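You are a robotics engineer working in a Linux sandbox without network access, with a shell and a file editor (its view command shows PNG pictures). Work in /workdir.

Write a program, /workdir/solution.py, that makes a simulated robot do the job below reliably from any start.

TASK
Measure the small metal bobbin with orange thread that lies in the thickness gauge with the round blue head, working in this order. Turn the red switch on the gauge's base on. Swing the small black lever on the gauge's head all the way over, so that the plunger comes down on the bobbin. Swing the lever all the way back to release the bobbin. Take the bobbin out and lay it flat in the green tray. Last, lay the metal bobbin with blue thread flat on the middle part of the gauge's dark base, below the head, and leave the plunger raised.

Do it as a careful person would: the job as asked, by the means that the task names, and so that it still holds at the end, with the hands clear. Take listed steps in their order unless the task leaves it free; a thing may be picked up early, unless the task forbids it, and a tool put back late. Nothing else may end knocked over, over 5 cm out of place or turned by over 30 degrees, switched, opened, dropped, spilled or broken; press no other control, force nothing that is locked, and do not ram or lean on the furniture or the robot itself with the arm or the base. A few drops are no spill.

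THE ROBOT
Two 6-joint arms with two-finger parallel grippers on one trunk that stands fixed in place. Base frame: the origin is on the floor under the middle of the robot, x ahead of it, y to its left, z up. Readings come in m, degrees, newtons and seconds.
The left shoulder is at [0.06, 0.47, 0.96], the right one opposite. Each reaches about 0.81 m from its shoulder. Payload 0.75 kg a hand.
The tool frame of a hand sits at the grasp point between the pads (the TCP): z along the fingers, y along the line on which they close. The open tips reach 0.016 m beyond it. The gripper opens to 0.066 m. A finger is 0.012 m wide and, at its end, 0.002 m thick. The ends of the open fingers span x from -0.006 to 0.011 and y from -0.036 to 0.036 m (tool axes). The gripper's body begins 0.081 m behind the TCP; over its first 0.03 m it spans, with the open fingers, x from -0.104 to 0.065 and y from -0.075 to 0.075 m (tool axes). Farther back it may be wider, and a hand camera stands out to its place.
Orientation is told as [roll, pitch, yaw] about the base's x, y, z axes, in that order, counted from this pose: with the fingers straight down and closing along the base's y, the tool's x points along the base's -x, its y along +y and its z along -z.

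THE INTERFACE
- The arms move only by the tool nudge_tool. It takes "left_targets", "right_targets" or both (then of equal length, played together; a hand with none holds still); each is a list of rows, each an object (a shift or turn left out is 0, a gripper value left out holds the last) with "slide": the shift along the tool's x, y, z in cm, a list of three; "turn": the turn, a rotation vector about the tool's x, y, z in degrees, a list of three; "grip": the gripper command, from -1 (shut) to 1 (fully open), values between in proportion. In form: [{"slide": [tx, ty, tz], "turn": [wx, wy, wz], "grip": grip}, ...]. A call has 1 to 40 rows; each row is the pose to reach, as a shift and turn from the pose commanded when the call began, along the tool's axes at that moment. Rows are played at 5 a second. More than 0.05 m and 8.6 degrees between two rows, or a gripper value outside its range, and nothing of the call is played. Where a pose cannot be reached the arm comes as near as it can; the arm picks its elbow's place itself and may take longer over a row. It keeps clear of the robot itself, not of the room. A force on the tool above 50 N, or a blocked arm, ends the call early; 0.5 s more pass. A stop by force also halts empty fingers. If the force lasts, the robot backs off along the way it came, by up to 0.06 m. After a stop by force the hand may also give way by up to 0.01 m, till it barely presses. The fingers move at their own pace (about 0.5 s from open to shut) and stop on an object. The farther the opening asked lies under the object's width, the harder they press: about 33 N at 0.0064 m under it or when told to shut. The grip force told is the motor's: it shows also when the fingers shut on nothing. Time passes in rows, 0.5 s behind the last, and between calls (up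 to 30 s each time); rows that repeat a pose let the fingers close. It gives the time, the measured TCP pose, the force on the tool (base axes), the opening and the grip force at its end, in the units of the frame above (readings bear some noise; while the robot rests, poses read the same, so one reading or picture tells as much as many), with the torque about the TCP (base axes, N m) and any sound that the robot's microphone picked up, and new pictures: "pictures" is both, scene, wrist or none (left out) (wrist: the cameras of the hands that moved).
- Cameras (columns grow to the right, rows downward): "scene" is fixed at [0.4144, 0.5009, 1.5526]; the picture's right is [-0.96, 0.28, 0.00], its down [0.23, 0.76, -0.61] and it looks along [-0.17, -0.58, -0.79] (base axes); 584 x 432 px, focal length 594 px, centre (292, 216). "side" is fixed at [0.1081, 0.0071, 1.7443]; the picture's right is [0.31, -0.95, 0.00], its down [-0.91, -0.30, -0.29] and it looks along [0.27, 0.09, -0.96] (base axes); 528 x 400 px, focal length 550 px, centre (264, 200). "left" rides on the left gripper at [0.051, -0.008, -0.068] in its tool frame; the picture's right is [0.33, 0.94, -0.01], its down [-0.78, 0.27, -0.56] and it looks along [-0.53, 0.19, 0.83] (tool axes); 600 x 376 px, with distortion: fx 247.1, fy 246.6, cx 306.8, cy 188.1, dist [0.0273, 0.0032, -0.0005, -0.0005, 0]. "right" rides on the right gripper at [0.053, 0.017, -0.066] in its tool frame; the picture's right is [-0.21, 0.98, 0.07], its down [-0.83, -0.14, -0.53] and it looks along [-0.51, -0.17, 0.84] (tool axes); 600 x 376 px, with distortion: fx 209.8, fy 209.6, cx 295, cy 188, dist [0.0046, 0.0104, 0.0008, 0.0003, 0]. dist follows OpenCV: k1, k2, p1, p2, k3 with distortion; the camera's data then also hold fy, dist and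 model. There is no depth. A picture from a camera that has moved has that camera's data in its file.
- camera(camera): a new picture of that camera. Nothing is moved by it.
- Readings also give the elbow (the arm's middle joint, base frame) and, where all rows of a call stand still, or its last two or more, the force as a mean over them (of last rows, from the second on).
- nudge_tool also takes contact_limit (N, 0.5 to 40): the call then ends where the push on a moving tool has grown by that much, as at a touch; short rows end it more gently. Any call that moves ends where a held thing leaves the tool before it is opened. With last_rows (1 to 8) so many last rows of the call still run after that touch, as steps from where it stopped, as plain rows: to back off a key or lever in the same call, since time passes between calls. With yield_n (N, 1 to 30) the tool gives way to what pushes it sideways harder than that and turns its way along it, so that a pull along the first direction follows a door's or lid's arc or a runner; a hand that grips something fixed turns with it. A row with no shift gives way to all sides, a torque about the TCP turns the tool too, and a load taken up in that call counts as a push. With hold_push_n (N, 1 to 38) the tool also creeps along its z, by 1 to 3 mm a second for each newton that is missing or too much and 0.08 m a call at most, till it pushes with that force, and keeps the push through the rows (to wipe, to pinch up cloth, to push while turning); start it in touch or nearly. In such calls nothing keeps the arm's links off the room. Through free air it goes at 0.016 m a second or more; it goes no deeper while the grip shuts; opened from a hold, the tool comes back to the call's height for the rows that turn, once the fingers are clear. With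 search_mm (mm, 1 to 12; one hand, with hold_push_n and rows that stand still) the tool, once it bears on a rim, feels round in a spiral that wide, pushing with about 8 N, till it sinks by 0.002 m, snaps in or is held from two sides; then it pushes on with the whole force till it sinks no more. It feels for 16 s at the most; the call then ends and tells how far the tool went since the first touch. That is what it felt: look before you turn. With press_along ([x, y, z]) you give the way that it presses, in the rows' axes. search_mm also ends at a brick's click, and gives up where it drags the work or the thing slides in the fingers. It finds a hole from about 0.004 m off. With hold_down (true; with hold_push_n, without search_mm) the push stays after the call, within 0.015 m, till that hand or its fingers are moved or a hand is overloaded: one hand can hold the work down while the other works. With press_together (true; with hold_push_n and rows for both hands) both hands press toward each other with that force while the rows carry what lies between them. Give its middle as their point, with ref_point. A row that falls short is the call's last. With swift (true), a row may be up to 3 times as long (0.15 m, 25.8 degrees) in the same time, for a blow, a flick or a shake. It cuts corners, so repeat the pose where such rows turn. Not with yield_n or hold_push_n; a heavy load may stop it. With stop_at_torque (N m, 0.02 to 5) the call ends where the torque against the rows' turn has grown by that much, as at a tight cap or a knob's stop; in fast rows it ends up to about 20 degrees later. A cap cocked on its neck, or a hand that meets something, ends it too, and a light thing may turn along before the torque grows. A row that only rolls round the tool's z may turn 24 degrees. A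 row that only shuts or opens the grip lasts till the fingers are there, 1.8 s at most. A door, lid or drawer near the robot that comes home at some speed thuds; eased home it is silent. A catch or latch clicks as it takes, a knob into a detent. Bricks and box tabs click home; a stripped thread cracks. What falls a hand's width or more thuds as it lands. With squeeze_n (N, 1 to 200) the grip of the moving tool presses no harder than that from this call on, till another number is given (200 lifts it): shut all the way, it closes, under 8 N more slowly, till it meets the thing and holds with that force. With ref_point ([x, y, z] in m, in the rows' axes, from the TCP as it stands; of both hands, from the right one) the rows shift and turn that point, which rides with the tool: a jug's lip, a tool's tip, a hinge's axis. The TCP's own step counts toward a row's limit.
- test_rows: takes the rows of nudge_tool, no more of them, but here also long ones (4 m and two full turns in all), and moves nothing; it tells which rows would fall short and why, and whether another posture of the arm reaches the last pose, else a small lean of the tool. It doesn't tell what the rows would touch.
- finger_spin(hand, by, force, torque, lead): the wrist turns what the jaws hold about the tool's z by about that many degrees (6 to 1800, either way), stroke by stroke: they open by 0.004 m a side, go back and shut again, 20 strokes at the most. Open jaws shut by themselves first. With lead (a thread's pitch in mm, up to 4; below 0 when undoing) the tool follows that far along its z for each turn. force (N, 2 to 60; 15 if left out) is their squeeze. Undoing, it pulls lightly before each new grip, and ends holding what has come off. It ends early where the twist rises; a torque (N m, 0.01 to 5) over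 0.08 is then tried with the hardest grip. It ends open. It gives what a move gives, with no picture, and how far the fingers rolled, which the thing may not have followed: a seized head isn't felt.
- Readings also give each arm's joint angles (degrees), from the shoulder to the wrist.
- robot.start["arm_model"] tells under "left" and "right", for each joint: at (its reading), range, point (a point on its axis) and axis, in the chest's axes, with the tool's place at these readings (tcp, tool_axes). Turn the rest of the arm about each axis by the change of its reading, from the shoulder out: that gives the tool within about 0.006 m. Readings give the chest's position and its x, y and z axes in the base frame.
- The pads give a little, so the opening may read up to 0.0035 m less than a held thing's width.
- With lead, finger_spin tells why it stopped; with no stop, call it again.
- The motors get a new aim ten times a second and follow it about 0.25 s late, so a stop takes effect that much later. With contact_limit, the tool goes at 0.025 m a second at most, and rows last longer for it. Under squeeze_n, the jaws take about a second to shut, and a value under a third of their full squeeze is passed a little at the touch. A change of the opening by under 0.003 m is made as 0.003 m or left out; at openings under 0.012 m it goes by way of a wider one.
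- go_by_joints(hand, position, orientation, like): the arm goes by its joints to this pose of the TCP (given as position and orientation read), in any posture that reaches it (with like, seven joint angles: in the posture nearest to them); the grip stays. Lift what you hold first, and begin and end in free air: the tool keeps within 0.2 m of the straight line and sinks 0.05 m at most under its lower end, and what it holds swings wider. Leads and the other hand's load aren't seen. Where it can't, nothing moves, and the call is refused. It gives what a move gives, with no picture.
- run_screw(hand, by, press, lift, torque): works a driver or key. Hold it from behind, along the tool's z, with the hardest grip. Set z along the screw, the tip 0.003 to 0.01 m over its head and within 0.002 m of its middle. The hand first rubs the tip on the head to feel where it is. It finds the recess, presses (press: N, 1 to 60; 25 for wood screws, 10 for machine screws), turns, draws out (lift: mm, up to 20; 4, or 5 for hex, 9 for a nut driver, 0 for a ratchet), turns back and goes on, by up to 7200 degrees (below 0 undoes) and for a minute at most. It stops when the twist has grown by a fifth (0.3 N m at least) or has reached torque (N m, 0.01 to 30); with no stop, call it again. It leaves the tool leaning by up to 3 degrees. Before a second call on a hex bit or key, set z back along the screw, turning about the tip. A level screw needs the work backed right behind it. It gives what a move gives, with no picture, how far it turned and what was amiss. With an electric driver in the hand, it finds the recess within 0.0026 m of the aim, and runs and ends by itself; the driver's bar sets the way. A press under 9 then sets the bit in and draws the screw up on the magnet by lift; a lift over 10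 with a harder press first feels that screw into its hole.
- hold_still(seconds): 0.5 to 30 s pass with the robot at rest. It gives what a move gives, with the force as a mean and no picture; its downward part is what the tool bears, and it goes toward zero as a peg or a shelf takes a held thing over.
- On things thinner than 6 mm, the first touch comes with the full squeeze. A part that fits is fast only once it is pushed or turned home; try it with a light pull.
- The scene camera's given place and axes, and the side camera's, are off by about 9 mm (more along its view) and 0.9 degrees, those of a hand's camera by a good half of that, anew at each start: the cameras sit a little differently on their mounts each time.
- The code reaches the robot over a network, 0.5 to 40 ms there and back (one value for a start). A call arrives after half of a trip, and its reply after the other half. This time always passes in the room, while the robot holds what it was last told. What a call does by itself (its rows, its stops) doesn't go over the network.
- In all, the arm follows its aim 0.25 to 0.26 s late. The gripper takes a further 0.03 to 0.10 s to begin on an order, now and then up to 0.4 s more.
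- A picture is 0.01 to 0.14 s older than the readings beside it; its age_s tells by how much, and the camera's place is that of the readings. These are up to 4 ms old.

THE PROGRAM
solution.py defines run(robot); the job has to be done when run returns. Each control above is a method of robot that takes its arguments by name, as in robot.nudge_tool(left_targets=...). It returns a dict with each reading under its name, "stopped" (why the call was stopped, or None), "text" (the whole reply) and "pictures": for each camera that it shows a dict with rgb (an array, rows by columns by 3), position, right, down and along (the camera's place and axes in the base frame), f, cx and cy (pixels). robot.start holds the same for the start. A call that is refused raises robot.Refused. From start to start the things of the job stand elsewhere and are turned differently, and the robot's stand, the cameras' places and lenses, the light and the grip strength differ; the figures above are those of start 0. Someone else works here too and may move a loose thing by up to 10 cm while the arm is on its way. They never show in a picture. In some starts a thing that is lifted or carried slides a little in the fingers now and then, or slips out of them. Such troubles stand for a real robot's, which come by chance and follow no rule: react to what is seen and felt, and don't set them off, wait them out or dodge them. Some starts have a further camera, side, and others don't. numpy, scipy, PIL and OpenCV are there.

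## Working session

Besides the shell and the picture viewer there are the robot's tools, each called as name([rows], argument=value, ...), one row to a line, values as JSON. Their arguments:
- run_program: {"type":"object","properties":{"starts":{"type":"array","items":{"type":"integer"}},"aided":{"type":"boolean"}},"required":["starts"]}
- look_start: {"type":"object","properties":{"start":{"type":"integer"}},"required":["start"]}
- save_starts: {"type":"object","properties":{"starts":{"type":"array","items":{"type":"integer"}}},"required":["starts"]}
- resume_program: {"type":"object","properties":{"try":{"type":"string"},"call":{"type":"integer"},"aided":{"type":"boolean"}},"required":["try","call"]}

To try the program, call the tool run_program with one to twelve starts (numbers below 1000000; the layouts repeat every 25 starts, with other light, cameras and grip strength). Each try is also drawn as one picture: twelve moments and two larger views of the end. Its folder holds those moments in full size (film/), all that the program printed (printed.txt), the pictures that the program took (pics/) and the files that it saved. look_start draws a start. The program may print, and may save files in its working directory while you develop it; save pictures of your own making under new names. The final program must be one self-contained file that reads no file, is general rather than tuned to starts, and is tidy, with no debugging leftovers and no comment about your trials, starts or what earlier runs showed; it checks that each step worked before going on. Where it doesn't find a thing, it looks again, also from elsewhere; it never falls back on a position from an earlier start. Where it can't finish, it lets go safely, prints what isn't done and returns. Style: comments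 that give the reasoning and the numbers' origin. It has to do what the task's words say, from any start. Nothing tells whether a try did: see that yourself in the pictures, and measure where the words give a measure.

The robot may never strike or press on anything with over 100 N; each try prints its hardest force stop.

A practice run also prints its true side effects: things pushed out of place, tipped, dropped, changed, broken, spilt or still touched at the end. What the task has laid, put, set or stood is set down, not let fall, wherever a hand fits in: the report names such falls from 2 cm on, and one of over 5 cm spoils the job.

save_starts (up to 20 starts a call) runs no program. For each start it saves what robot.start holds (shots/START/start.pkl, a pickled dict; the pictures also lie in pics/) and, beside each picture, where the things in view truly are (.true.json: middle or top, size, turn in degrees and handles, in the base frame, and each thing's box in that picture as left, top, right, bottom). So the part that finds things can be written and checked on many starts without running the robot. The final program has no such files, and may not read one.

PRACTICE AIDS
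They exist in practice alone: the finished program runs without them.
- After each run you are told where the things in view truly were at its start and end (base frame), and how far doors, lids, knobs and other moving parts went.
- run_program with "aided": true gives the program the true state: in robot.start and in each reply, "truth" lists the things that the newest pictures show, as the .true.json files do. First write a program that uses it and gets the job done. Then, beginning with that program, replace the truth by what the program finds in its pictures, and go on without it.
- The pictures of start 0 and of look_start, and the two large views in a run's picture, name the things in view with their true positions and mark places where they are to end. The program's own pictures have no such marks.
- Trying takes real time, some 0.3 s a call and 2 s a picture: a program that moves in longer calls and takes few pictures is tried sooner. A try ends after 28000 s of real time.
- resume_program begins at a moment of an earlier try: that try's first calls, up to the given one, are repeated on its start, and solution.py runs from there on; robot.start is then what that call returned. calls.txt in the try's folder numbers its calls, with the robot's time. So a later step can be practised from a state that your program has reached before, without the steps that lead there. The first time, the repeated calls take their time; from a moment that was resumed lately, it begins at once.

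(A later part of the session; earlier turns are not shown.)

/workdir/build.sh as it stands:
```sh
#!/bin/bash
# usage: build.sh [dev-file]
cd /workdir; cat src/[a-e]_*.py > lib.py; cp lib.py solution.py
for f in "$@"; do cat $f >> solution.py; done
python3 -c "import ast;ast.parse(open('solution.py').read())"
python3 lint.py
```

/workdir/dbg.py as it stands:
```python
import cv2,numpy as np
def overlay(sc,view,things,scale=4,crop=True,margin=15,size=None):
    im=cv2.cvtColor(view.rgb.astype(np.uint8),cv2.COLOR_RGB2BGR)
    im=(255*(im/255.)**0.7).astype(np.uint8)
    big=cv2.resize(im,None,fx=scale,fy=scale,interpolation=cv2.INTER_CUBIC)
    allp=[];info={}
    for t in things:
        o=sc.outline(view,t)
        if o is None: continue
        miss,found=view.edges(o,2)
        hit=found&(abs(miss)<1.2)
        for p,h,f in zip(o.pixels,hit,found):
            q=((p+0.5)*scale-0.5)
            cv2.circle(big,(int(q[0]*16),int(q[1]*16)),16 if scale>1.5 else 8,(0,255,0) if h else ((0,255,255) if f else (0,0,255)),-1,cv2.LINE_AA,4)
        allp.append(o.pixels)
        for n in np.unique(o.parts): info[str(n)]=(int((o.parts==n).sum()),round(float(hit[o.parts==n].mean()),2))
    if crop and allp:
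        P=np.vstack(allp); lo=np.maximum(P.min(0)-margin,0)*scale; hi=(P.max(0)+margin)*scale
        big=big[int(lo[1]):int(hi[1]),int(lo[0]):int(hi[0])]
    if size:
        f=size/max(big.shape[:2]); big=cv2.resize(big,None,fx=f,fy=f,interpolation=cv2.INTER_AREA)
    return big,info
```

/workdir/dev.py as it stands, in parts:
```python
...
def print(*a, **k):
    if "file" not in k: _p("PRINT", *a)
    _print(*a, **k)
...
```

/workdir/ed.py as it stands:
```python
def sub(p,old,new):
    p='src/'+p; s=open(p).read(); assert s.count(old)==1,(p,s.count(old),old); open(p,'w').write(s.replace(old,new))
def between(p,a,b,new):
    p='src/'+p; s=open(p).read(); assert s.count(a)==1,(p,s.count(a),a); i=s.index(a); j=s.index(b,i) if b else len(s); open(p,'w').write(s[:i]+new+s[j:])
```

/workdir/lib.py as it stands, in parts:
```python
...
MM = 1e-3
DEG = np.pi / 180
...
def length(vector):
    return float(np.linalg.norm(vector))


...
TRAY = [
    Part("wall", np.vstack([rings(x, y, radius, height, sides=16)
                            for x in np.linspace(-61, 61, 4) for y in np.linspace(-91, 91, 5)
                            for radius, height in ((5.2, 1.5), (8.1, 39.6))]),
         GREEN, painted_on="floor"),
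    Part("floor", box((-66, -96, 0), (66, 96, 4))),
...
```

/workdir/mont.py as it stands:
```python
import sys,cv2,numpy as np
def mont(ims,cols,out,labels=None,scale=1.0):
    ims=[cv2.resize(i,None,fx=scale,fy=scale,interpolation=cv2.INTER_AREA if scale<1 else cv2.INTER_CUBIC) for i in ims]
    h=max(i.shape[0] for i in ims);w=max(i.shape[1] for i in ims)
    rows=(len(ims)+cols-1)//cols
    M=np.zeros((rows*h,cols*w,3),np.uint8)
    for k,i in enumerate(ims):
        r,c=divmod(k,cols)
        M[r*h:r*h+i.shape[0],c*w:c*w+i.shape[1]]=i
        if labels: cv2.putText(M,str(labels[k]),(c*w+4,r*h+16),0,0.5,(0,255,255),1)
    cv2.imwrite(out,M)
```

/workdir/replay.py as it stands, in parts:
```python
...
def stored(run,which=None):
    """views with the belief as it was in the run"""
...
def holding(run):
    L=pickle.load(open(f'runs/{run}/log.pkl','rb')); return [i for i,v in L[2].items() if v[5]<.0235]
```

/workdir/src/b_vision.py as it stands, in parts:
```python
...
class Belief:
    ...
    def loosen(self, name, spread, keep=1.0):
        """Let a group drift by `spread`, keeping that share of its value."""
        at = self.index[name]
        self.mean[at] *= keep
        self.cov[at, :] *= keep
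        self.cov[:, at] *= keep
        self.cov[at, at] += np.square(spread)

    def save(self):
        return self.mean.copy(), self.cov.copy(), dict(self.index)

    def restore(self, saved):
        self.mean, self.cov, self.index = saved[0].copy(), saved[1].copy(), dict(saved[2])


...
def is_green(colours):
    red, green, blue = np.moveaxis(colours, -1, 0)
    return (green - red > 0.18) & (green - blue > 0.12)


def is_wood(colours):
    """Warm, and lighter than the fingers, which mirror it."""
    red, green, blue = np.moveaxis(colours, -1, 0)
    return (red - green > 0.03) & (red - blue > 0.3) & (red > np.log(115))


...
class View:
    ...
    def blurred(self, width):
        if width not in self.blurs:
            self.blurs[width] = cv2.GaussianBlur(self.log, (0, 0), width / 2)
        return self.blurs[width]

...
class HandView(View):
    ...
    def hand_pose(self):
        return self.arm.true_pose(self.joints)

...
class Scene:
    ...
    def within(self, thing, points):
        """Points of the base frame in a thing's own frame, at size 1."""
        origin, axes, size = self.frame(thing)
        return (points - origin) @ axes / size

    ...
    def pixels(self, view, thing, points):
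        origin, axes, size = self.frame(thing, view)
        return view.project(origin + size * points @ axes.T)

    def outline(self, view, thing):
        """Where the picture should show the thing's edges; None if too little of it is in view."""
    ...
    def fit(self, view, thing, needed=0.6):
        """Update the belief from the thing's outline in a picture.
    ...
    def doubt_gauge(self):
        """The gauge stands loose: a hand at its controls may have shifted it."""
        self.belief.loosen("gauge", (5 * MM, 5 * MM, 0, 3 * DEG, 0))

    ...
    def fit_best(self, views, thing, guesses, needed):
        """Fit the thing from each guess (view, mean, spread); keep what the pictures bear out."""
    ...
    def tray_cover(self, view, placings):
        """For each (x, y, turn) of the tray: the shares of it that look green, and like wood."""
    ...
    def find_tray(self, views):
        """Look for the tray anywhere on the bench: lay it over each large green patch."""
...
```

View /workdir/pics/m1.jpg

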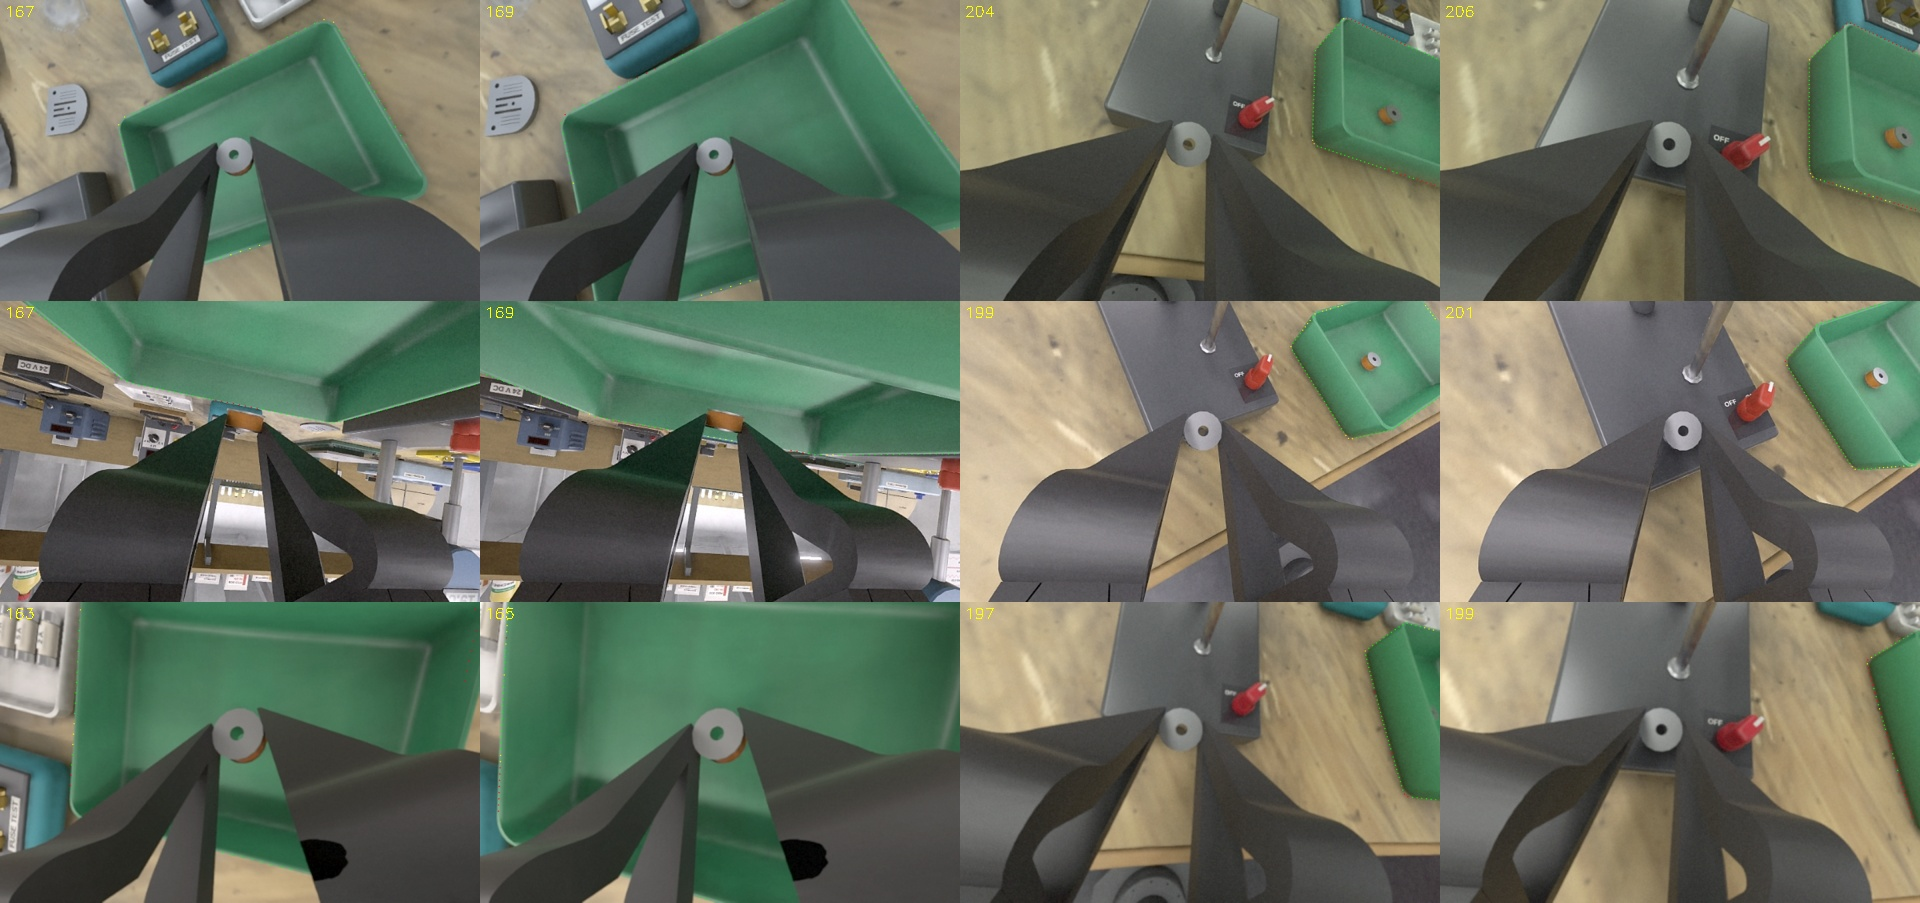

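```bash
cd /workdir && export OMP_NUM_THREADS=1 && python3 - <<'E'
from ed import *
V='b_vision.py'
between(V,"    def track_gauge(self, view):","    def fit_best(",'''    def track(self, view, thing, doubt):
        """Whether a thing is found where it should be, or within `doubt` of that.

        Gives None if little of it is in view. So near a known place, half the outline is proof
        enough; glossy edges seen against the ceiling do not show.
        """
        if (self.fit(view, thing, 0.45) or 0) >= 0.45:
            return True
        if len(self.outline(view, thing) or ()) < 40:
            return None
        before = self.belief.save()
        self.belief.loosen(thing, doubt)
        if (self.fit(view, thing) or 0) >= 0.6:
            return True
        self.belief.restore(before)
        return False

    def track_gauge(self, view):
        return self.track(view, "gauge", (5 * MM, 5 * MM, 0, 3 * DEG, 0))

    def track_tray(self, view):
        """Follow the tray; where bare bench shows in its place, someone has moved it."""
        if "tray" in self.located:
            self.belief.loosen("tray", (3 * MM, 3 * MM, 1.5 * DEG))
            self.fit(view, "tray")
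            if self.tray_cover(view, self.belief["tray"][None])[1] > 0.08:
                self.located.remove("tray")
        if "tray" not in self.located:
            self.find_tray([view])

''')
E
./build.sh dev.py; cat > t_move.py <<'E'
from replay import *
rng=np.random.default_rng(1)
for run in sys.argv[2:]:
  H=holding(run); L=pickle.load(open(f'runs/{run}/log.pkl','rb')); out=[]
  if sys.argv[1]=='tray':
    for i,j,v,rep in stored(run,H[-4:-3]):
        sc=j.scene; sv=sc.belief.save(); t=sc.belief['tray']
        for d in (0,10,20,30,40,50,60,70,80,100):
            sc.belief.restore(sv); sc.located.add('tray'); a=rng.uniform(0,6.3); sc.belief.mean[sc.belief.index['tray']]+=(d*MM*np.cos(a),d*MM*np.sin(a),rng.normal()*d*.1*DEG)
            sc.track_tray(v); out.append(f"{d}>"+(f"{length((sc.belief['tray']-t)[:2])*1000:.0f}" if 'tray' in sc.located else 'L'))
    out.append('maxwood %.2f'%max(j.scene.tray_cover(v,j.scene.belief['tray'][None])[1][0] for i,j,v,rep in stored(run)))
  else:
    for i,j,v,rep in stored(run,list(L[2])[1::2]):
        sc=j.scene; t=sc.within('gauge',v.hand_pose()[0]); d=rng.choice([10,20,40,70]); a=rng.uniform(0,6.3); sc.belief.mean[sc.belief.index['gauge']]+=(d*MM*np.cos(a),d*MM*np.sin(a),0,rng.normal()*d*.1*DEG,0)
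        r=sc.track_gauge(v); out.append(f"{d}>"+(f"{length(sc.within('gauge',v.hand_pose()[0])-t)*1000:.0f}" if r else str(r)[0]))
  print(run,*out,flush=True)
E
R="013_start0 012_start10 013_start114 013_start1 013_start3 013_start6 013_start7 013_start8 013_start112 013_start115 013_start116 012_start13"; python3 t_move.py tray $R > /tmp/a.txt & python3 t_move.py gauge $R; wait; cat /tmp/a.txt
```

```text
unused [] long [762, 778, 1462, 1477, 1523, 1557, 1621]
013_start0 20>0 40>47 70>F 20>0 70>F 70>F 10>0 20>1 10>0 70>F 10>N 40>N 20>N 10>N 20>0
012_start10 10>0 70>F 70>F 40>F 40>F 70>F 70>F 10>0 70>F 70>F 10>F 20>1 10>N 10>0 20>0
013_start114 20>0 40>F 20>0 10>0 70>F 70>F 40>1 10>0 40>F 10>0 10>N 20>N 70>F 40>N
013_start1 20>0 10>0 10>0 20>0 20>0 70>F 10>0 10>0 70>F 40>N 40>N 40>N 10>1 20>0
013_start3 70>F 20>0 20>0 20>1 40>F 10>0 70>N 70>F 10>N 20>1 70>N 20>1 10>0
013_start6 10>0 70>F 20>0 20>0 70>F 40>F 40>F 20>0 20>2 10>0 20>N 10>2 40>F 70>N
013_start7 70>F 40>0 10>0 10>0 70>F 70>F 20>0 40>0 40>F 20>0 40>F 40>N 20>0 70>F 20>N 20>N 10>12 10>1 10>0 70>F
013_start8 70>F 20>0 10>0 10>0 20>0 10>0 40>F 40>F 40>F 20>0 70>N 20>0 10>N 70>N 70>F 20>21
013_start112 40>F 70>F 70>F 20>F 20>0 10>0 10>0 10>0 10>0 20>0 10>0 10>0
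013_start115 20>0 40>F 70>N 70>F 10>0 70>F 10>0 40>N 20>1 40>N 20>F
013_start116 20>0 70>F 10>0 20>0 10>0 20>0 10>0 40>N 10>N 70>F 70>F 20>0
012_start13 70>F 70>F 20>F 20>0 70>F 20>2 10>0 20>F 20>F 10>0 20>N 70>N 40>F 40>F 40>F 40>F
013_start0 0>0 10>10 20>20 30>30 40>0 50>0 60>60 70>70 80>80 100>100 maxwood 0.01
012_start10 0>0 10>10 20>20 30>30 40>40 50>50 60>60 70>70 80>80 100>100 maxwood 0.01
013_start114 0>0 10>10 20>20 30>30 40>40 50>50 60>60 70>70 80>80 100>100 maxwood 0.01
013_start1 0>0 10>10 20>20 30>30 40>40 50>50 60>60 70>0 80>0 100>0 maxwood 0.00
013_start3 0>0 10>10 20>20 30>30 40>40 50>50 60>60 70>70 80>80 100>100 maxwood 0.00
013_start6 0>0 10>10 20>20 30>30 40>40 50>0 60>0 70>0 80>80 100>100 maxwood 0.00
013_start7 0>0 10>10 20>20 30>30 40>40 50>50 60>60 70>70 80>80 100>100 maxwood 0.00
013_start8 0>0 10>10 20>20 30>30 40>0 50>50 60>0 70>0 80>80 100>0 maxwood 0.00
013_start112 0>0 10>5 20>20 30>30 40>0 50>0 60>60 70>70 80>0 100>0 maxwood 0.02
013_start115 0>1 10>10 20>20 30>27 40>40 50>50 60>60 70>4 80>4 100>100 maxwood 0.00
013_start116 0>0 10>10 20>20 30>30 40>40 50>50 60>60 70>0 80>80 100>100 maxwood 0.01
012_start13 0>0 10>10 20>20 30>30 40>40 50>50 60>1 70>70 80>80 100>100 maxwood 0.04
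```

```bash
cd /workdir && export OMP_NUM_THREADS=1 && python3 - <<'E'
from ed import *
V='b_vision.py'
between(V,"    def track(self, view, thing, doubt):","    def fit_best(",'''    def track_gauge(self, view):
        """Whether the gauge is found about where it should be; None if little of it is in view.

        If nothing nearby fits better, half its outline will do: seen from below, the head's
        glossy rim mirrors the ceiling and does not show.
        """
        before = self.belief.save()
        for shifted, needed in ((False, 0.6), (True, 0.6), (False, 0.45)):
            if shifted:
                if len(self.outline(view, "gauge") or ()) < 40:
                    return None
                self.doubt_gauge()
            if (self.fit(view, "gauge", needed) or 0) >= needed:
                return True
            self.belief.restore(before)
        return False

    def tray_misfit(self, view):
        """The share of the tray's picture that is wrong: wood in its outline, its green outside."""
        inside = np.zeros(view.rgb.shape[:2], np.uint8)
        corners = self.pixels(view, "tray", TRAY[0].points).round().astype(np.int32)
        cv2.fillConvexPoly(inside, cv2.convexHull(corners), 1)
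        _, patches = cv2.connectedComponents(is_green(view.blurred(2)).astype(np.uint8))
        green = np.isin(patches, patches[inside > 0]) & (patches > 0)
        wrong = np.where(inside, is_wood(view.blurred(2)), green)
        return wrong.sum() / ((inside | green).sum() + 2000)  # a sliver of it proves nothing

    def track_tray(self, view):
        """Follow the tray, and look for it anew if someone has moved it."""
        if "tray" in self.located:
            self.belief.loosen("tray", (3 * MM, 3 * MM, 1.5 * DEG))
            self.fit(view, "tray")
            if self.tray_misfit(view) > 0.07:
                self.located.remove("tray")
        if "tray" not in self.located:
            self.find_tray([view])

''')
s=open('t_move.py').read()
s=s.replace("out.append('maxwood %.2f'%max(j.scene.tray_cover(v,j.scene.belief['tray'][None])[1][0] for i,j,v,rep in stored(run)))","out.append(str(sorted((round(float(j.scene.tray_misfit(v)),3),i) for i,j,v,rep in stored(run))[-2:]))")
open('t_move.py','w').write(s)
E
./build.sh dev.py; R="013_start0 012_start10 013_start114 013_start1 013_start3 013_start6 013_start7 013_start8 013_start112 013_start115 013_start116 012_start13"; python3 t_move.py tray $R > /tmp/a.txt & python3 t_move.py tray 012_start4 012_start19 012_start20 012_start11 011_start2 011_start5; wait; cat /tmp/a.txt
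```

```text
unused [] long [769, 785, 1469, 1484, 1530, 1564, 1628]
012_start4 0>0 10>10 20>L 30>L 40>L 50>L 60>L 70>L 80>L 100>L [(0.067, 48), (0.156, 50)]
012_start19 0>0 10>10 20>2 30>2 40>2 50>2 60>2 70>2 80>2 100>2 [(0.005, 165), (0.006, 100)]
012_start20 0>0 10>10 20>0 30>0 40>0 50>0 60>0 70>0 80>0 100>0 [(0.051, 288), (0.069, 290)]
012_start11 0>0 10>10 20>4 30>L 40>4 50>L 60>L 70>4 80>L 100>L [(0.015, 254), (0.02, 211)]
011_start2 0>0 10>10 20>1 30>1 40>1 50>1 60>1 70>1 80>1 100>1 [(0.006, 202), (0.007, 204)]
011_start5 0>0 10>0 20>0 30>0 40>0 50>0 60>0 70>0 80>0 100>0 [(0.005, 189), (0.006, 197)]
013_start0 0>0 10>0 20>0 30>0 40>0 50>0 60>0 70>0 80>0 100>0 [(0.009, 41), (0.021, 107)]
012_start10 0>0 10>10 20>20 30>L 40>L 50>L 60>L 70>L 80>L 100>L [(0.018, 16), (0.106, 169)]
013_start114 0>0 10>L 20>20 30>L 40>L 50>2 60>L 70>L 80>L 100>L [(0.017, 173), (0.019, 163)]
013_start1 0>0 10>10 20>0 30>0 40>0 50>0 60>0 70>0 80>0 100>0 [(0.004, 31), (0.012, 75)]
013_start3 0>0 10>10 20>1 30>1 40>1 50>1 60>1 70>1 80>1 100>1 [(0.008, 156), (0.009, 12)]
013_start6 0>0 10>10 20>0 30>0 40>0 50>0 60>0 70>0 80>0 100>0 [(0.011, 108), (0.038, 74)]
013_start7 0>0 10>10 20>20 30>30 40>40 50>L 60>L 70>L 80>80 100>100 [(0.005, 75), (0.01, 196)]
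013_start8 0>0 10>0 20>0 30>0 40>0 50>0 60>0 70>0 80>0 100>0 [(0.004, 182), (0.01, 174)]
013_start112 0>0 10>5 20>20 30>0 40>0 50>0 60>0 70>0 80>0 100>0 [(0.011, 181), (0.044, 51)]
013_start115 0>1 10>10 20>20 30>27 40>4 50>4 60>5 70>4 80>5 100>5 [(0.015, 8), (0.028, 130)]
013_start116 0>0 10>0 20>0 30>0 40>0 50>0 60>0 70>0 80>0 100>0 [(0.033, 50), (0.085, 162)]
012_start13 0>0 10>1 20>20 30>1 40>1 50>1 60>1 70>1 80>1 100>1 [(0.041, 116), (0.065, 151)]
```

```bash
cd /workdir && export OMP_NUM_THREADS=1 && python3 - <<'E'
from replay import *
ims=[];lab=[]
for run,k in (('012_start4',50),('012_start10',169),('013_start116',162),('012_start20',290),('012_start13',151),('013_start7',holding('013_start7')[-4])):
  for i,j,view,rep in stored(run,[k]):
    self=j.scene
    inside = np.zeros(view.rgb.shape[:2], np.uint8)
    corners = self.pixels(view, "tray", TRAY[0].points).round().astype(np.int32)
    cv2.fillConvexPoly(inside, cv2.convexHull(corners), 1)
    _, patches = cv2.connectedComponents(is_green(view.blurred(2)).astype(np.uint8))
    green = np.isin(patches, patches[inside > 0]) & (patches > 0)
    wrong = np.where(inside, is_wood(view.blurred(2)), green)
    im=view.rgb[...,::-1].astype(np.uint8).copy(); im[wrong]=im[wrong]//2+(127,0,127); cv2.polylines(im,[cv2.convexHull(corners)],True,(0,0,255)); ims.append(im); lab.append(i)
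mont(ims,3,'pics/m1.jpg',lab)
E
```

```text
(no output)
```

View /workdir/pics/m1.jpg

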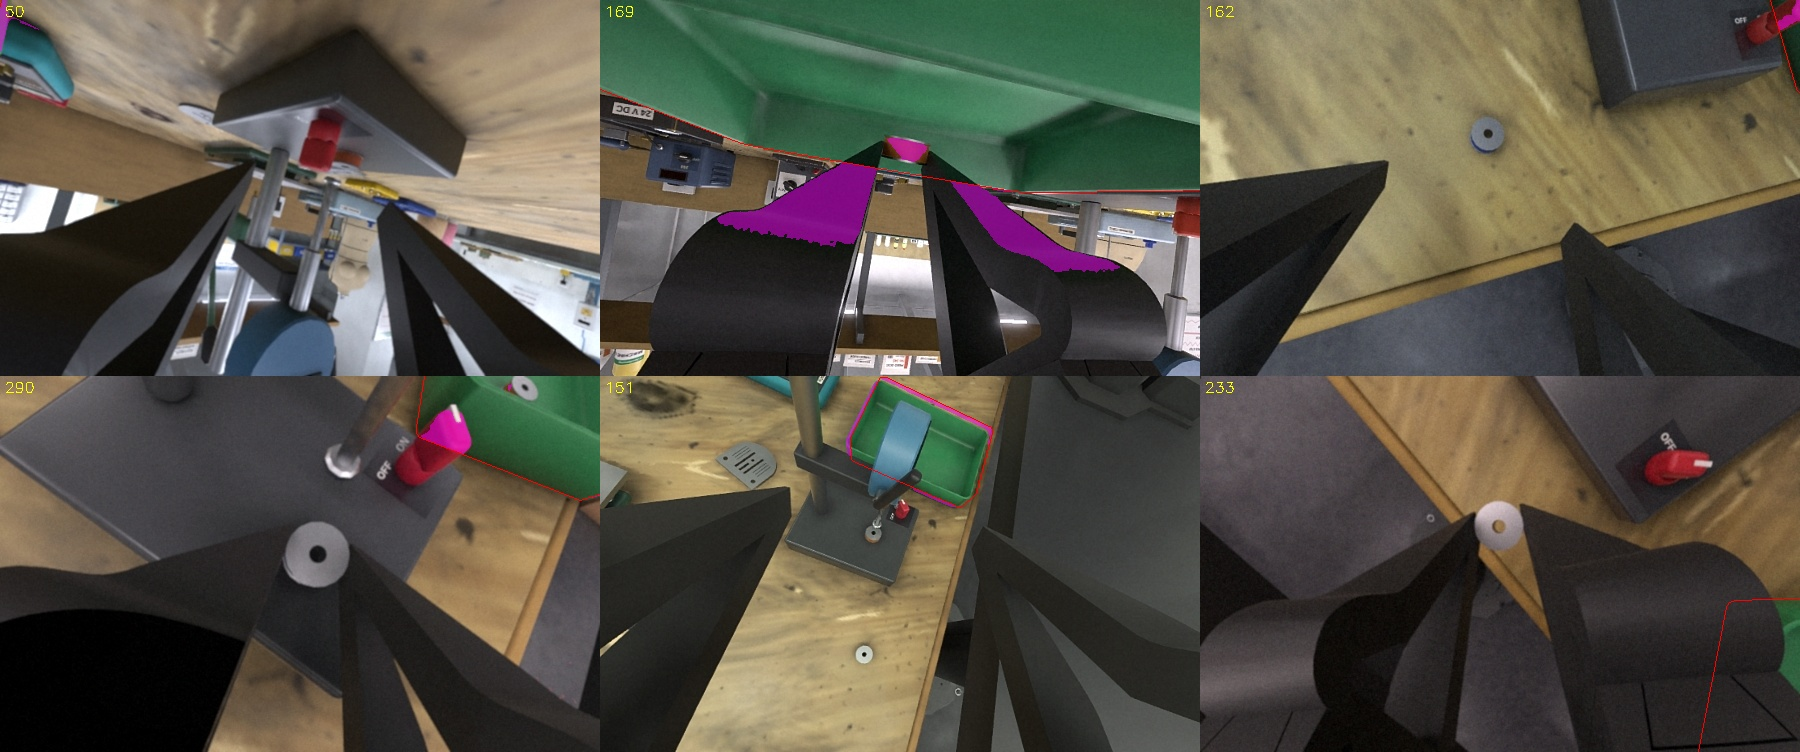

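```bash
cd /workdir && ls && wc -l src/*.py && cat build.sh && cat ed.py && cat dev.py
```

```text
build.sh
cal2.py
cal3.py
dbg.py
dev.py
ed.py
lib.py
lint.py
mkset.py
mont.py
old
ov.py
par.sh
pics
pv.py
replay.py
runs
shots
solution.py
src
start0
t_bob.py
t_cmd.py
t_cue.py
t_find.py
t_hand.py
t_lag.py
t_lag2.py
t_lev.py
t_log.py
t_move.py
t_ov.py
t_plan.py
t_thread.py
t_why.py
tab.py
  234 src/a_shapes.py
  679 src/b_vision.py
  312 src/c_arm.py
  317 src/d_plan.py
  373 src/e_job.py
 1915 total
#!/bin/bash
# usage: build.sh [dev-file]
cd /workdir; cat src/[a-e]_*.py > lib.py; cp lib.py solution.py
for f in "$@"; do cat $f >> solution.py; done
python3 -c "import ast;ast.parse(open('solution.py').read())"
python3 lint.py
def sub(p,old,new):
    p='src/'+p; s=open(p).read(); assert s.count(old)==1,(p,s.count(old),old); open(p,'w').write(s.replace(old,new))
def between(p,a,b,new):
    p='src/'+p; s=open(p).read(); assert s.count(a)==1,(p,s.count(a),a); i=s.index(a); j=s.index(b,i) if b else len(s); open(p,'w').write(s[:i]+new+s[j:])


# DEV HOOKS
import pickle as _pk, time as _time, traceback as _tb
np.set_printoptions(precision=1, suppress=True, linewidth=200)
_LOG = []
_T = {}
def _p(*a):
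    with open("dev.txt", "a") as f: print(f"[{len(_LOG)}]", *a, file=f)
class _Rec:
    def __init__(s, robot): s.r = robot; s.start = robot.start; s.Refused = robot.Refused
    def __getattr__(s, name):
        def call(**kw):
            try: rep = getattr(s.r, name)(**kw)
            except s.r.Refused as e:
                _LOG.append((name, kw, str(e))); _p("REFUSED", name, str(e)[:300]); raise
            _LOG.append((name, kw, rep))
            extra = [l for l in rep["text"].split("\n") if not l.startswith(("left_", "right_", "time_s", "chest", "left joints allow", "right joints allow")) and name != "camera"]
            if extra or rep.get("stopped"): _p("TEXT", name, rep.get("stopped"), extra)
            if rep.get("truth"): _T["now"] = rep["truth"]
            return rep
        return call
def _tr(name):
    return [t for t in _T.get("now", []) if t["name"].endswith(name)]
def _wrap(cls, name, after):
    old = getattr(cls, name)
    def new(self, *a, **k):
        out = old(self, *a, **k); after(self, out, *a, **k); return out
    setattr(cls, name, new)
def _force(a): return np.array(_LOG[-1][2].get(f"{a.name}_contact_force", 0))
_wrap(Scene, "read_switch", lambda s, o, v: _p("switch", o and round(o / DEG, 1), [45 - t["now"] for t in _tr("switch")]))
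_wrap(Scene, "read_lever", lambda s, o, v: _p("lever", o and round(o / DEG, 1), [t["now"] for t in _tr("lever")], [t.get("now") for t in _tr("plunger")]))
_wrap(Scene, "find_bobbin", lambda s, o, n, v, c, r: _p("bobbin", n, r, o and (s.within("gauge", s.frame(n)[0]) / MM, s.thread_colour(v, n))))
_wrap(Scene, "find_gauge", lambda s, o, v: _p("find_gauge", o, o and s.belief["gauge"] * (1e3, 1e3, 1e3, 1 / DEG, 100)))
_wrap(Scene, "find_tray", lambda s, o, v: _p("find_tray", o, o and s.belief["tray"] * (1e3, 1e3, 1 / DEG)))
_wrap(Arm, "follow", lambda a, o, *P, **k: _p("  follow err", (a.pose()[0] - P[-1].place) / MM, round(length(rotation_vector(a.pose()[1].T @ P[-1].axes)) / DEG, 1), "F", _force(a)))
_wrap(Arm, "swing", lambda a, o, C: _p("  swing", a.name, len(C), "err", (a.joints - C[-1]) / DEG))
_wrap(Arm, "grip", lambda a, o, w, force=200: _p("  grip", round(w / MM), round(a.opening / MM, 1), _LOG[-1][2][f"{a.name}_grasp_force"]))
_wrap(Scene, "fit", lambda s, o, v, t, *a: t in ("gauge", "tray") and _T.setdefault("fits", []).append(f"{t[0]}{o or 0:.2f}"))
_wrap(Job, "survey", lambda j, o: _T.pop("fits", 0))
def _state():
    a = _tr("anvil")
    if a: _T.setdefault("a0", a[0])
    return [t["now"] for t in _tr("switch") + _tr("lever")], a and (np.round(np.subtract(a[0]["top"], _T["a0"]["top"]) * 1000).tolist(), a[0]["yaw"] - _T["a0"]["yaw"])
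_old_turn = Arm.turn_to_click
def _turn(a, P, f):
    A0 = a.pose()[1]; steps = []
    def play(path): Arm.play(a, path); steps.append(f"{length(rotation_vector(A0.T @ a.pose()[1])) / DEG:.0f}:{(_state()[0] or [-1])[-1 if f > 32 else 0]:.0f}" + "*" * a.clicked)
    a.play = play
    try: return _old_turn(a, P, f)
    finally: del a.play; _p("TURN", *steps, _state())
Arm.turn_to_click = _turn
_old_travel = Job.travel
def _travel(j, plan):
    _p("PLAN", plan.arm.name, plan.way.poses.func.__qualname__.split(".")[0], round(plan.merit, 1), np.array(plan.way.poses.args) / DEG, "q", (plan.joints / DEG).round())
    _old_travel(j, plan)
Job.travel = _travel
_old_look = Job.look
def _look(j, **k):
    before = j.scene.within("gauge", j.arm.pose()[0]); v = _old_look(j, **k); after = j.scene.within("gauge", j.arm.pose()[0])
    _p("look", _T.pop("fits", []), "tip", after / MM, "corr", (after - before) / MM, "k", round(j.scene.size, 4))
    _STATES[len(_LOG)] = (j.scene.belief.save(), set(j.scene.located), dict(j.scene.rests_at), j.arm.name, j.arm.joints, j.arm.opening)
    return v
_STATES = {}
Job.look = _look
_print = print
def print(*a, **k):
    if "file" not in k: _p("PRINT", *a)
    _print(*a, **k)
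def run(robot):
    _T["now"] = robot.start.get("truth") or []; _state()
    try: Job(_Rec(robot)).run()
    except Exception: print(_tb.format_exc()[-900:])
    finally: _pk.dump((robot.start, _LOG, _STATES), open("log.pkl", "wb"))
```

```bash
cd /workdir && cat src/e_job.py | sed -n 1,520p
```

```text
# ------------------------------------------------------------------------------------- the job

# Places to lay a bobbin: x, y in the thing's frame, and how much less the place is liked.
TRAY_SPOTS = [(x * MM, y * MM, (x / 70) ** 2 + (y / 100) ** 2)
              for x in (-36, 0, 36) for y in (-66, -33, 0, 33, 66)]
ANVIL_SPOTS = [(-2 * MM, 1 * MM, 0.0), (-10 * MM, 2 * MM, 0.8), (-17 * MM, 4 * MM, 1.8)]

CONTROLS = {"switch": (switch_ways, 30), "lever": (lever_ways, 35)}  # with the squeeze in N
BOBBIN_SQUEEZE = 15
ATTEMPTS = 6


class Job:
    def __init__(self, robot):
        self.robot = robot
        self.scene = Scene()
        self.arms = [Arm(robot, name, self.scene.belief) for name in ("left", "right")]
        self.fixed_cameras = [name for name in ("scene", "side") if name in robot.start["pictures"]]
        for name in self.fixed_cameras:  # 9 mm and 0.9 degrees off, says the data sheet
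            self.scene.belief.reset(f"{name} camera", 0, [6 * MM, 6 * MM, 10 * MM] + [0.6 * DEG] * 3)
        self.gauge_lost = True
        self.aligned = set()  # the arms whose cameras have seen the gauge
        self.arm = None  # the arm at work; the other one is parked
        self.hold = None
        self.way_out = []  # poses that take the hand back into free air
        self.taken_home = None  # (control, end) after a stroke that clicked or went all the way
        self.setbacks = 0

    # Looking

    def fixed_views(self):
        return [View(self.scene.belief, name, self.robot.camera(camera=name)["pictures"][name])
                for name in self.fixed_cameras]

    def outlooks(self):
        """Views of the whole bench: as it is, with the arms out of the way, then from the hands."""
        yield self.fixed_views()
        for arm in self.arms:
            self.park(arm)
        yield self.fixed_views()
        for arm in self.arms:
            for waist in (0, 35, 70):
                arm.swing([PARKED + (waist * DEG, 0, 0, 0, -25 * DEG, 0)])
                yield [arm.picture()] + self.fixed_views()
            arm.swing([PARKED])

    def survey(self):
        """Find the gauge and the tray where they are not known, or no longer as believed."""
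        scene, outlooks = self.scene, self.outlooks()
        while self.gauge_lost or "tray" not in scene.located:
            views = next(outlooks, None)
            if views is None:
                raise Setback(f"the {'gauge' if self.gauge_lost else 'tray'} is not in sight")
            if self.gauge_lost and scene.find_gauge(views):
                self.gauge_lost = False
                self.aligned.clear()
            if not self.gauge_lost:
                scene.find_tray(views)

    def look(self, at_gauge=False):
        """A hand-camera picture, used to place hand, gauge and tray against one another."""
        scene, view = self.scene, self.arm.picture()
        if self.arm.opening > 45 * MM:
            scene.fit(view, "fingers")
        if not scene.track_gauge(view) and at_gauge:
            self.gauge_lost = True
            raise Setback("the hand camera does not find the gauge")
        scene.track_tray(view)
        return view

    def look_over(self, arm, target, *how):
        """Bring a hand's camera to a distance from a place, with ample room round the hand."""
        ways = viewing_ways(self.scene, target, *how)
        self.travel(self.choose(ways, [arm], least=self.margin(arm)))

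    def align(self, arm):
        """Two looks at the gauge from different distances tell its size and the arm's errors."""
        for distance in (0.2, 0.13):
            self.look_over(arm, self.scene.from_gauge((0.025, 0, 0.125)), distance, 70 * DEG)
            self.look(at_gauge=True)
            self.aligned.add(arm)

    def likely_places(self, name):
        """Where a bobbin was last, where the fixed cameras see one, and then all along the bench."""
        scene = self.scene
        if name in scene.rests_at:
            yield scene.frame(name)[0]
        elif name == "orange":
            yield scene.frame("gauge")[0]
        for arm in self.arms:
            self.park(arm)
        yield from scene.bobbin_spots(name, self.fixed_views(), scene.frame("gauge")[0], 0.45)[:3]
        for y in (0, 0.15, -0.15, 0.3, -0.3):
            yield scene.from_gauge((-0.04, y, BENCH_LEVEL))

    def spot_bobbin(self, name):
        """Find a bobbin with a hand's camera, looking aslant so that its thread shows."""
        for place, heading in zip(self.likely_places(name), itertools.cycle((0, 60 * DEG))):
            ways = viewing_ways(self.scene, place, 0.15, 65 * DEG, heading)
            if self.plan(ways, self.arms, least=15 * MM):
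                self.begin(lambda: self.choose(ways, self.arms, least=15 * MM))
                if self.scene.find_bobbin(name, self.look(), place, 0.2):
                    return
        raise Setback(f"the {name} bobbin is not to be seen lying flat")

    # Choosing and travelling

    def margin(self, arm):
        """Room to keep in free moves: until it has seen the gauge, a hand may be 3 cm off."""
        return 20 * MM if arm in self.aligned else 45 * MM

    def plan(self, ways, arms, hold=None, least=5 * MM):
        """The best plan, or None. Changing arms takes time; after a setback, try other ways."""
        plans = [Planner(self.scene, arm, hold).best(ways, least, 0.1 * self.setbacks)
                 for arm in arms]
        plans = [plan._replace(merit=plan.merit + 0.4 * (plan.arm is self.arm))
                 for plan in plans if plan]
        return max(plans, key=lambda plan: plan.merit, default=None)

    def choose(self, ways, arms, least=5 * MM):
        plan = self.plan(ways, arms, self.hold, least)
        if plan is None:
            raise Setback("no arm has reach and room for it")
        return plan

    def go(self, arm, goal, margin):
        corners = Planner(self.scene, arm).route(goal, margin)
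        if corners is None:
            raise Setback(f"the {arm.name} arm finds no free path")
        arm.swing(corners)

    def park(self, arm):
        if np.abs(arm.joints - PARKED)[:3].max() < 8 * DEG:
            return
        if "gauge" in self.scene.located:
            self.go(arm, PARKED, self.margin(arm))
        else:
            arm.fold_up()

    def travel(self, plan):
        """Take an empty hand to a plan's first pose, and the other arm out of its way."""
        for arm in self.arms:
            if arm is not plan.arm:
                self.park(arm)
        self.arm, opening = plan.arm, plan.way.poses()[0].opening
        if abs(self.arm.opening - opening) > 3 * MM:
            self.arm.grip(opening)
        self.go(self.arm, plan.joints, self.margin(self.arm))

    def begin(self, choose):
        """Go to the first pose of the chosen plan. A new arm is aligned first; then choose anew."""
        plan = choose()
        while plan.arm not in self.aligned:
            self.align(plan.arm)
            plan = choose()
        self.travel(plan)
        return plan.way

    def recheck(self, way, planned):
        """The way's poses after a look, if they are still about the planned ones and free."""
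        poses = way.poses()
        if (length(poses[0].place - planned[0].place) > 25 * MM
                or not Planner(self.scene, self.arm, self.hold).best([way], least=2 * MM)):
            raise Setback("things do not stand where the move was planned for")
        return poses

    def close_in(self, way, look):
        """From the far stop to the working pose, correcting by a look from each stop."""
        planned = way.poses()
        look()
        poses = self.recheck(way, planned)
        self.way_out = poses[:1]
        self.arm.follow(poses[1], opening=poses[1].opening)
        look()
        poses = self.recheck(way, poses)
        self.arm.follow(poses[1], opening=poses[2].opening)
        self.way_out = poses[1::-1]
        self.arm.approach(poses[2])
        return poses

    def back_out(self):
        poses, self.way_out = self.way_out, []
        if path := poses and self.arm.line(poses, 6 * MM, whole=False):
            self.arm.play(path)

    # The steps

    def read_control(self, name):
        read = self.scene.read_switch if name == "switch" else self.scene.read_lever
        return read(self.look(at_gauge=True))

    def stroke(self, name, goal):
        """Take hold of the switch or the lever and turn it toward the goal, up to its click."""
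        scene = self.scene
        ways, squeeze = CONTROLS[name]
        way = self.begin(lambda: self.choose(ways(scene, goal), self.arms))
        poses = self.close_in(way, partial(self.read_control, name))
        try:
            self.arm.turn_to_click(poses[3:-1], squeeze)
        finally:
            place, axes = self.arm.pose()
            swept = length(rotation_vector(axes @ poses[2].axes.T))
            if self.arm.clicked or swept > abs(goal - scene.belief[name][0]) + 5 * DEG:
                self.taken_home = name, goal
                scene.belief.reset(name, goal, [2 * DEG])
            scene.doubt_gauge()
            self.way_out = lead_in(Pose(place, axes, poses[2].opening))[1::-1]
            self.arm.grip(poses[2].opening)
        self.back_out()
        self.arm.grip(FULL_OPENING)

    def work_control(self, name, origin, goal):
        """Bring the switch or the lever to the other end of its travel, stroke by stroke."""
        for _ in range(5):
            angle = None
            if self.taken_home != (name, goal):
                self.stroke(name, goal)
                angle = self.read_control(name)
            if angle is None:
                self.look_over(self.arm, self.scene.frame(name)[0], 0.11, 55 * DEG, 60 * DEG)
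                angle = self.read_control(name)
            # A picture may err by 7 degrees, and from that near the detent draws the control in.
            short = None if angle is None else (goal - angle) * np.sign(goal - origin)
            if (short is None or short < 12 * DEG if self.taken_home == (name, goal)
                    else short is not None and short < 2 * DEG):
                self.scene.belief.reset(name, goal, [2 * DEG])
                return
            self.taken_home = None
        raise Setback(f"the {name} does not come to its end")

    def pick_plan(self, name, thing, spots):
        """The best way to take a bobbin so that the same hand can lay it on one of the spots."""
        plans = []
        for arm, roll in itertools.product(self.arms, (CAMERA_UP, CAMERA_DOWN)):
            tilt = 48 * DEG
            hold = Hold(name, attitude(0, tilt, roll).T @ (-4.5 * MM, 0, 0), tilt, roll)
            laying = self.plan(laying_ways(self.scene, hold, thing, spots), [arm], hold, 7 * MM)
            if laying:
                tilt, _ = tilt_and_roll(laying.way.poses()[0].axes)
                picking = self.plan(picking_ways(self.scene, name, tilt, roll), [arm])
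                if picking:
                    plans.append(picking._replace(merit=picking.merit + laying.merit / 2))
        return max(plans, key=lambda plan: plan.merit, default=None)

    def pick_up(self, name, thing, spots):
        scene = self.scene

        def choose():
            any_way = [way for roll in (CAMERA_UP, CAMERA_DOWN)
                       for way in picking_ways(scene, name, 40 * DEG, roll)]
            return self.pick_plan(name, thing, spots) or self.choose(any_way, self.arms)

        def look():
            if not scene.find_bobbin(name, self.look(), scene.frame(name)[0], 25 * MM):
                raise Setback(f"the {name} bobbin is gone from its place")

        poses = self.close_in(self.begin(choose), look)
        arm, width = self.arm, poses[3].opening
        arm.creep(poses[3], opening=width + 2 * MM)
        arm.grip(0, BOBBIN_SQUEEZE)
        if not width - 5 * MM < arm.opening < width + 3 * MM:  # the pads give by up to 3.5 mm
            arm.grip(width + 9 * MM)
            raise Setback(f"the fingers missed the {name} bobbin")
        place, axes = arm.pose()
        offset = axes.T @ (scene.frame(name)[0] - place) * (1, 0, 1)  # the jaws centre it
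        self.hold = Hold(name, offset, *tilt_and_roll(axes))
        scene.located.discard(name)
        self.way_out = poses[4:]
        self.back_out()

    def carrying(self, thing, spots, least=5 * MM):
        """A plan to lay the held bobbin on one of the spots, and the route there; or None."""
        ways = laying_ways(self.scene, self.hold, thing, spots)
        plan = self.plan(ways, [self.arm], self.hold, least)
        corners = plan and Planner(self.scene, self.arm, self.hold).route(plan.joints, 12 * MM)
        return corners and (plan, corners)

    def bench_places(self, near):
        """Free places on the bench round the gauge, the nearest to a point first."""
        scene = self.scene
        things = Solids(scene.placed_parts(scene.located))
        grid = np.array([scene.from_gauge((x, y, BENCH_LEVEL + 2 * MM))
                         for x in (-0.1, -0.05, 0.0, 0.05) for y in np.arange(-0.3, 0.31, 0.05)])
        free = grid[things.distances(grid).min(axis=0) > 38 * MM]
        return sorted(free, key=lambda place: length(place - near))

    def relaying(self, thing, spots):
        """Where the hand cannot reach the spots: to a place on the bench from which a hand can."""
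        scene, name = self.scene, self.hold.name
        for place in self.bench_places((self.arm.pose()[0] + scene.frame(thing)[0]) / 2):
            carrying = self.carrying("gauge", [(*scene.within("gauge", place)[:2], 0)], 10 * MM)
            scene.expect_bobbin(name, place)
            onward = carrying and self.pick_plan(name, thing, spots)
            scene.located.remove(name)
            if onward:
                return carrying
        raise Setback(f"no hand can bring the {name} bobbin to the {thing}")

    def lay_down(self, plan, corners):
        scene, arm, name = self.scene, self.arm, self.hold.name
        arm.swing(corners)
        poses = plan.way.poses()
        for stop in (0, 1):
            self.look()
            poses = self.recheck(plan.way, poses)
            self.way_out = poses[stop::-1]
            arm.follow(*poses[stop:stop + 2])
        self.check_hold()
        arm.settle(poses[2], 1.5 * MM)
        arm.creep(poses[3])
        self.hold = None
        scene.expect_bobbin(name, poses[3].place)
        arm.grip(poses[4].opening)
        self.way_out = poses[5:]
        self.back_out()
        arm.grip(poses[6].opening)
        if not scene.find_bobbin(name, self.look(), poses[3].place, 25 * MM):
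            raise Setback(f"the {name} bobbin does not lie flat where it was laid")

    def check_hold(self):
        """Notice a bobbin that has left the fingers; the search for it begins under the hand."""
        if self.hold and self.arm.opening < 1.3 * self.scene.size * BOBBIN_RADIUS:
            name, self.hold = self.hold.name, None
            self.scene.expect_bobbin(name, self.arm.pose()[0])
            self.scene.located.discard(name)
            raise Setback(f"the {name} bobbin slipped out of the fingers")

    def move_bobbin(self, name, thing, spots):
        scene = self.scene
        for _ in range(3):
            if not self.hold:
                if name not in scene.located:
                    self.spot_bobbin(name)
                self.pick_up(name, thing, spots)
            self.lay_down(*(self.carrying(thing, spots) or self.relaying(thing, spots)))
            place = scene.frame(name)[0]
            if (scene.support(place)[0] == "floor" if thing == "tray"
                    else length(scene.within("gauge", place)[:2]) < 25 * MM):
                return
        raise Setback(f"the {name} bobbin does not come to lie in its place")

    def attempt(self, step):
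        """Do a step, starting it over from free air after each setback."""
        for self.setbacks in range(ATTEMPTS):
            try:
                self.back_out()
                self.check_hold()
                self.survey()
                step()
                return True
            except (Setback, self.robot.Refused) as setback:
                print(f"Starting the step over: {setback}.")
        return False

    def run(self):
        steps = [
            ("turn the switch on", self.work_control, "switch", SWITCH_OFF, SWITCH_ON),
            ("swing the lever over", self.work_control, "lever", LEVER_BACK, LEVER_OVER),
            ("swing the lever back", self.work_control, "lever", LEVER_OVER, LEVER_BACK),
            ("lay the orange bobbin in the tray", self.move_bobbin, "orange", "tray", TRAY_SPOTS),
            ("lay the blue bobbin on the gauge", self.move_bobbin, "blue", "gauge", ANVIL_SPOTS),
        ]
        while steps and self.attempt(partial(*steps[0][1:])):
            del steps[0]
        if self.arm:
            self.attempt(lambda: self.park(self.arm))
        print("Not done: " + "; ".join(label for label, _ in steps) if steps else "Done.")


def run(robot):
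    Job(robot).run()
```

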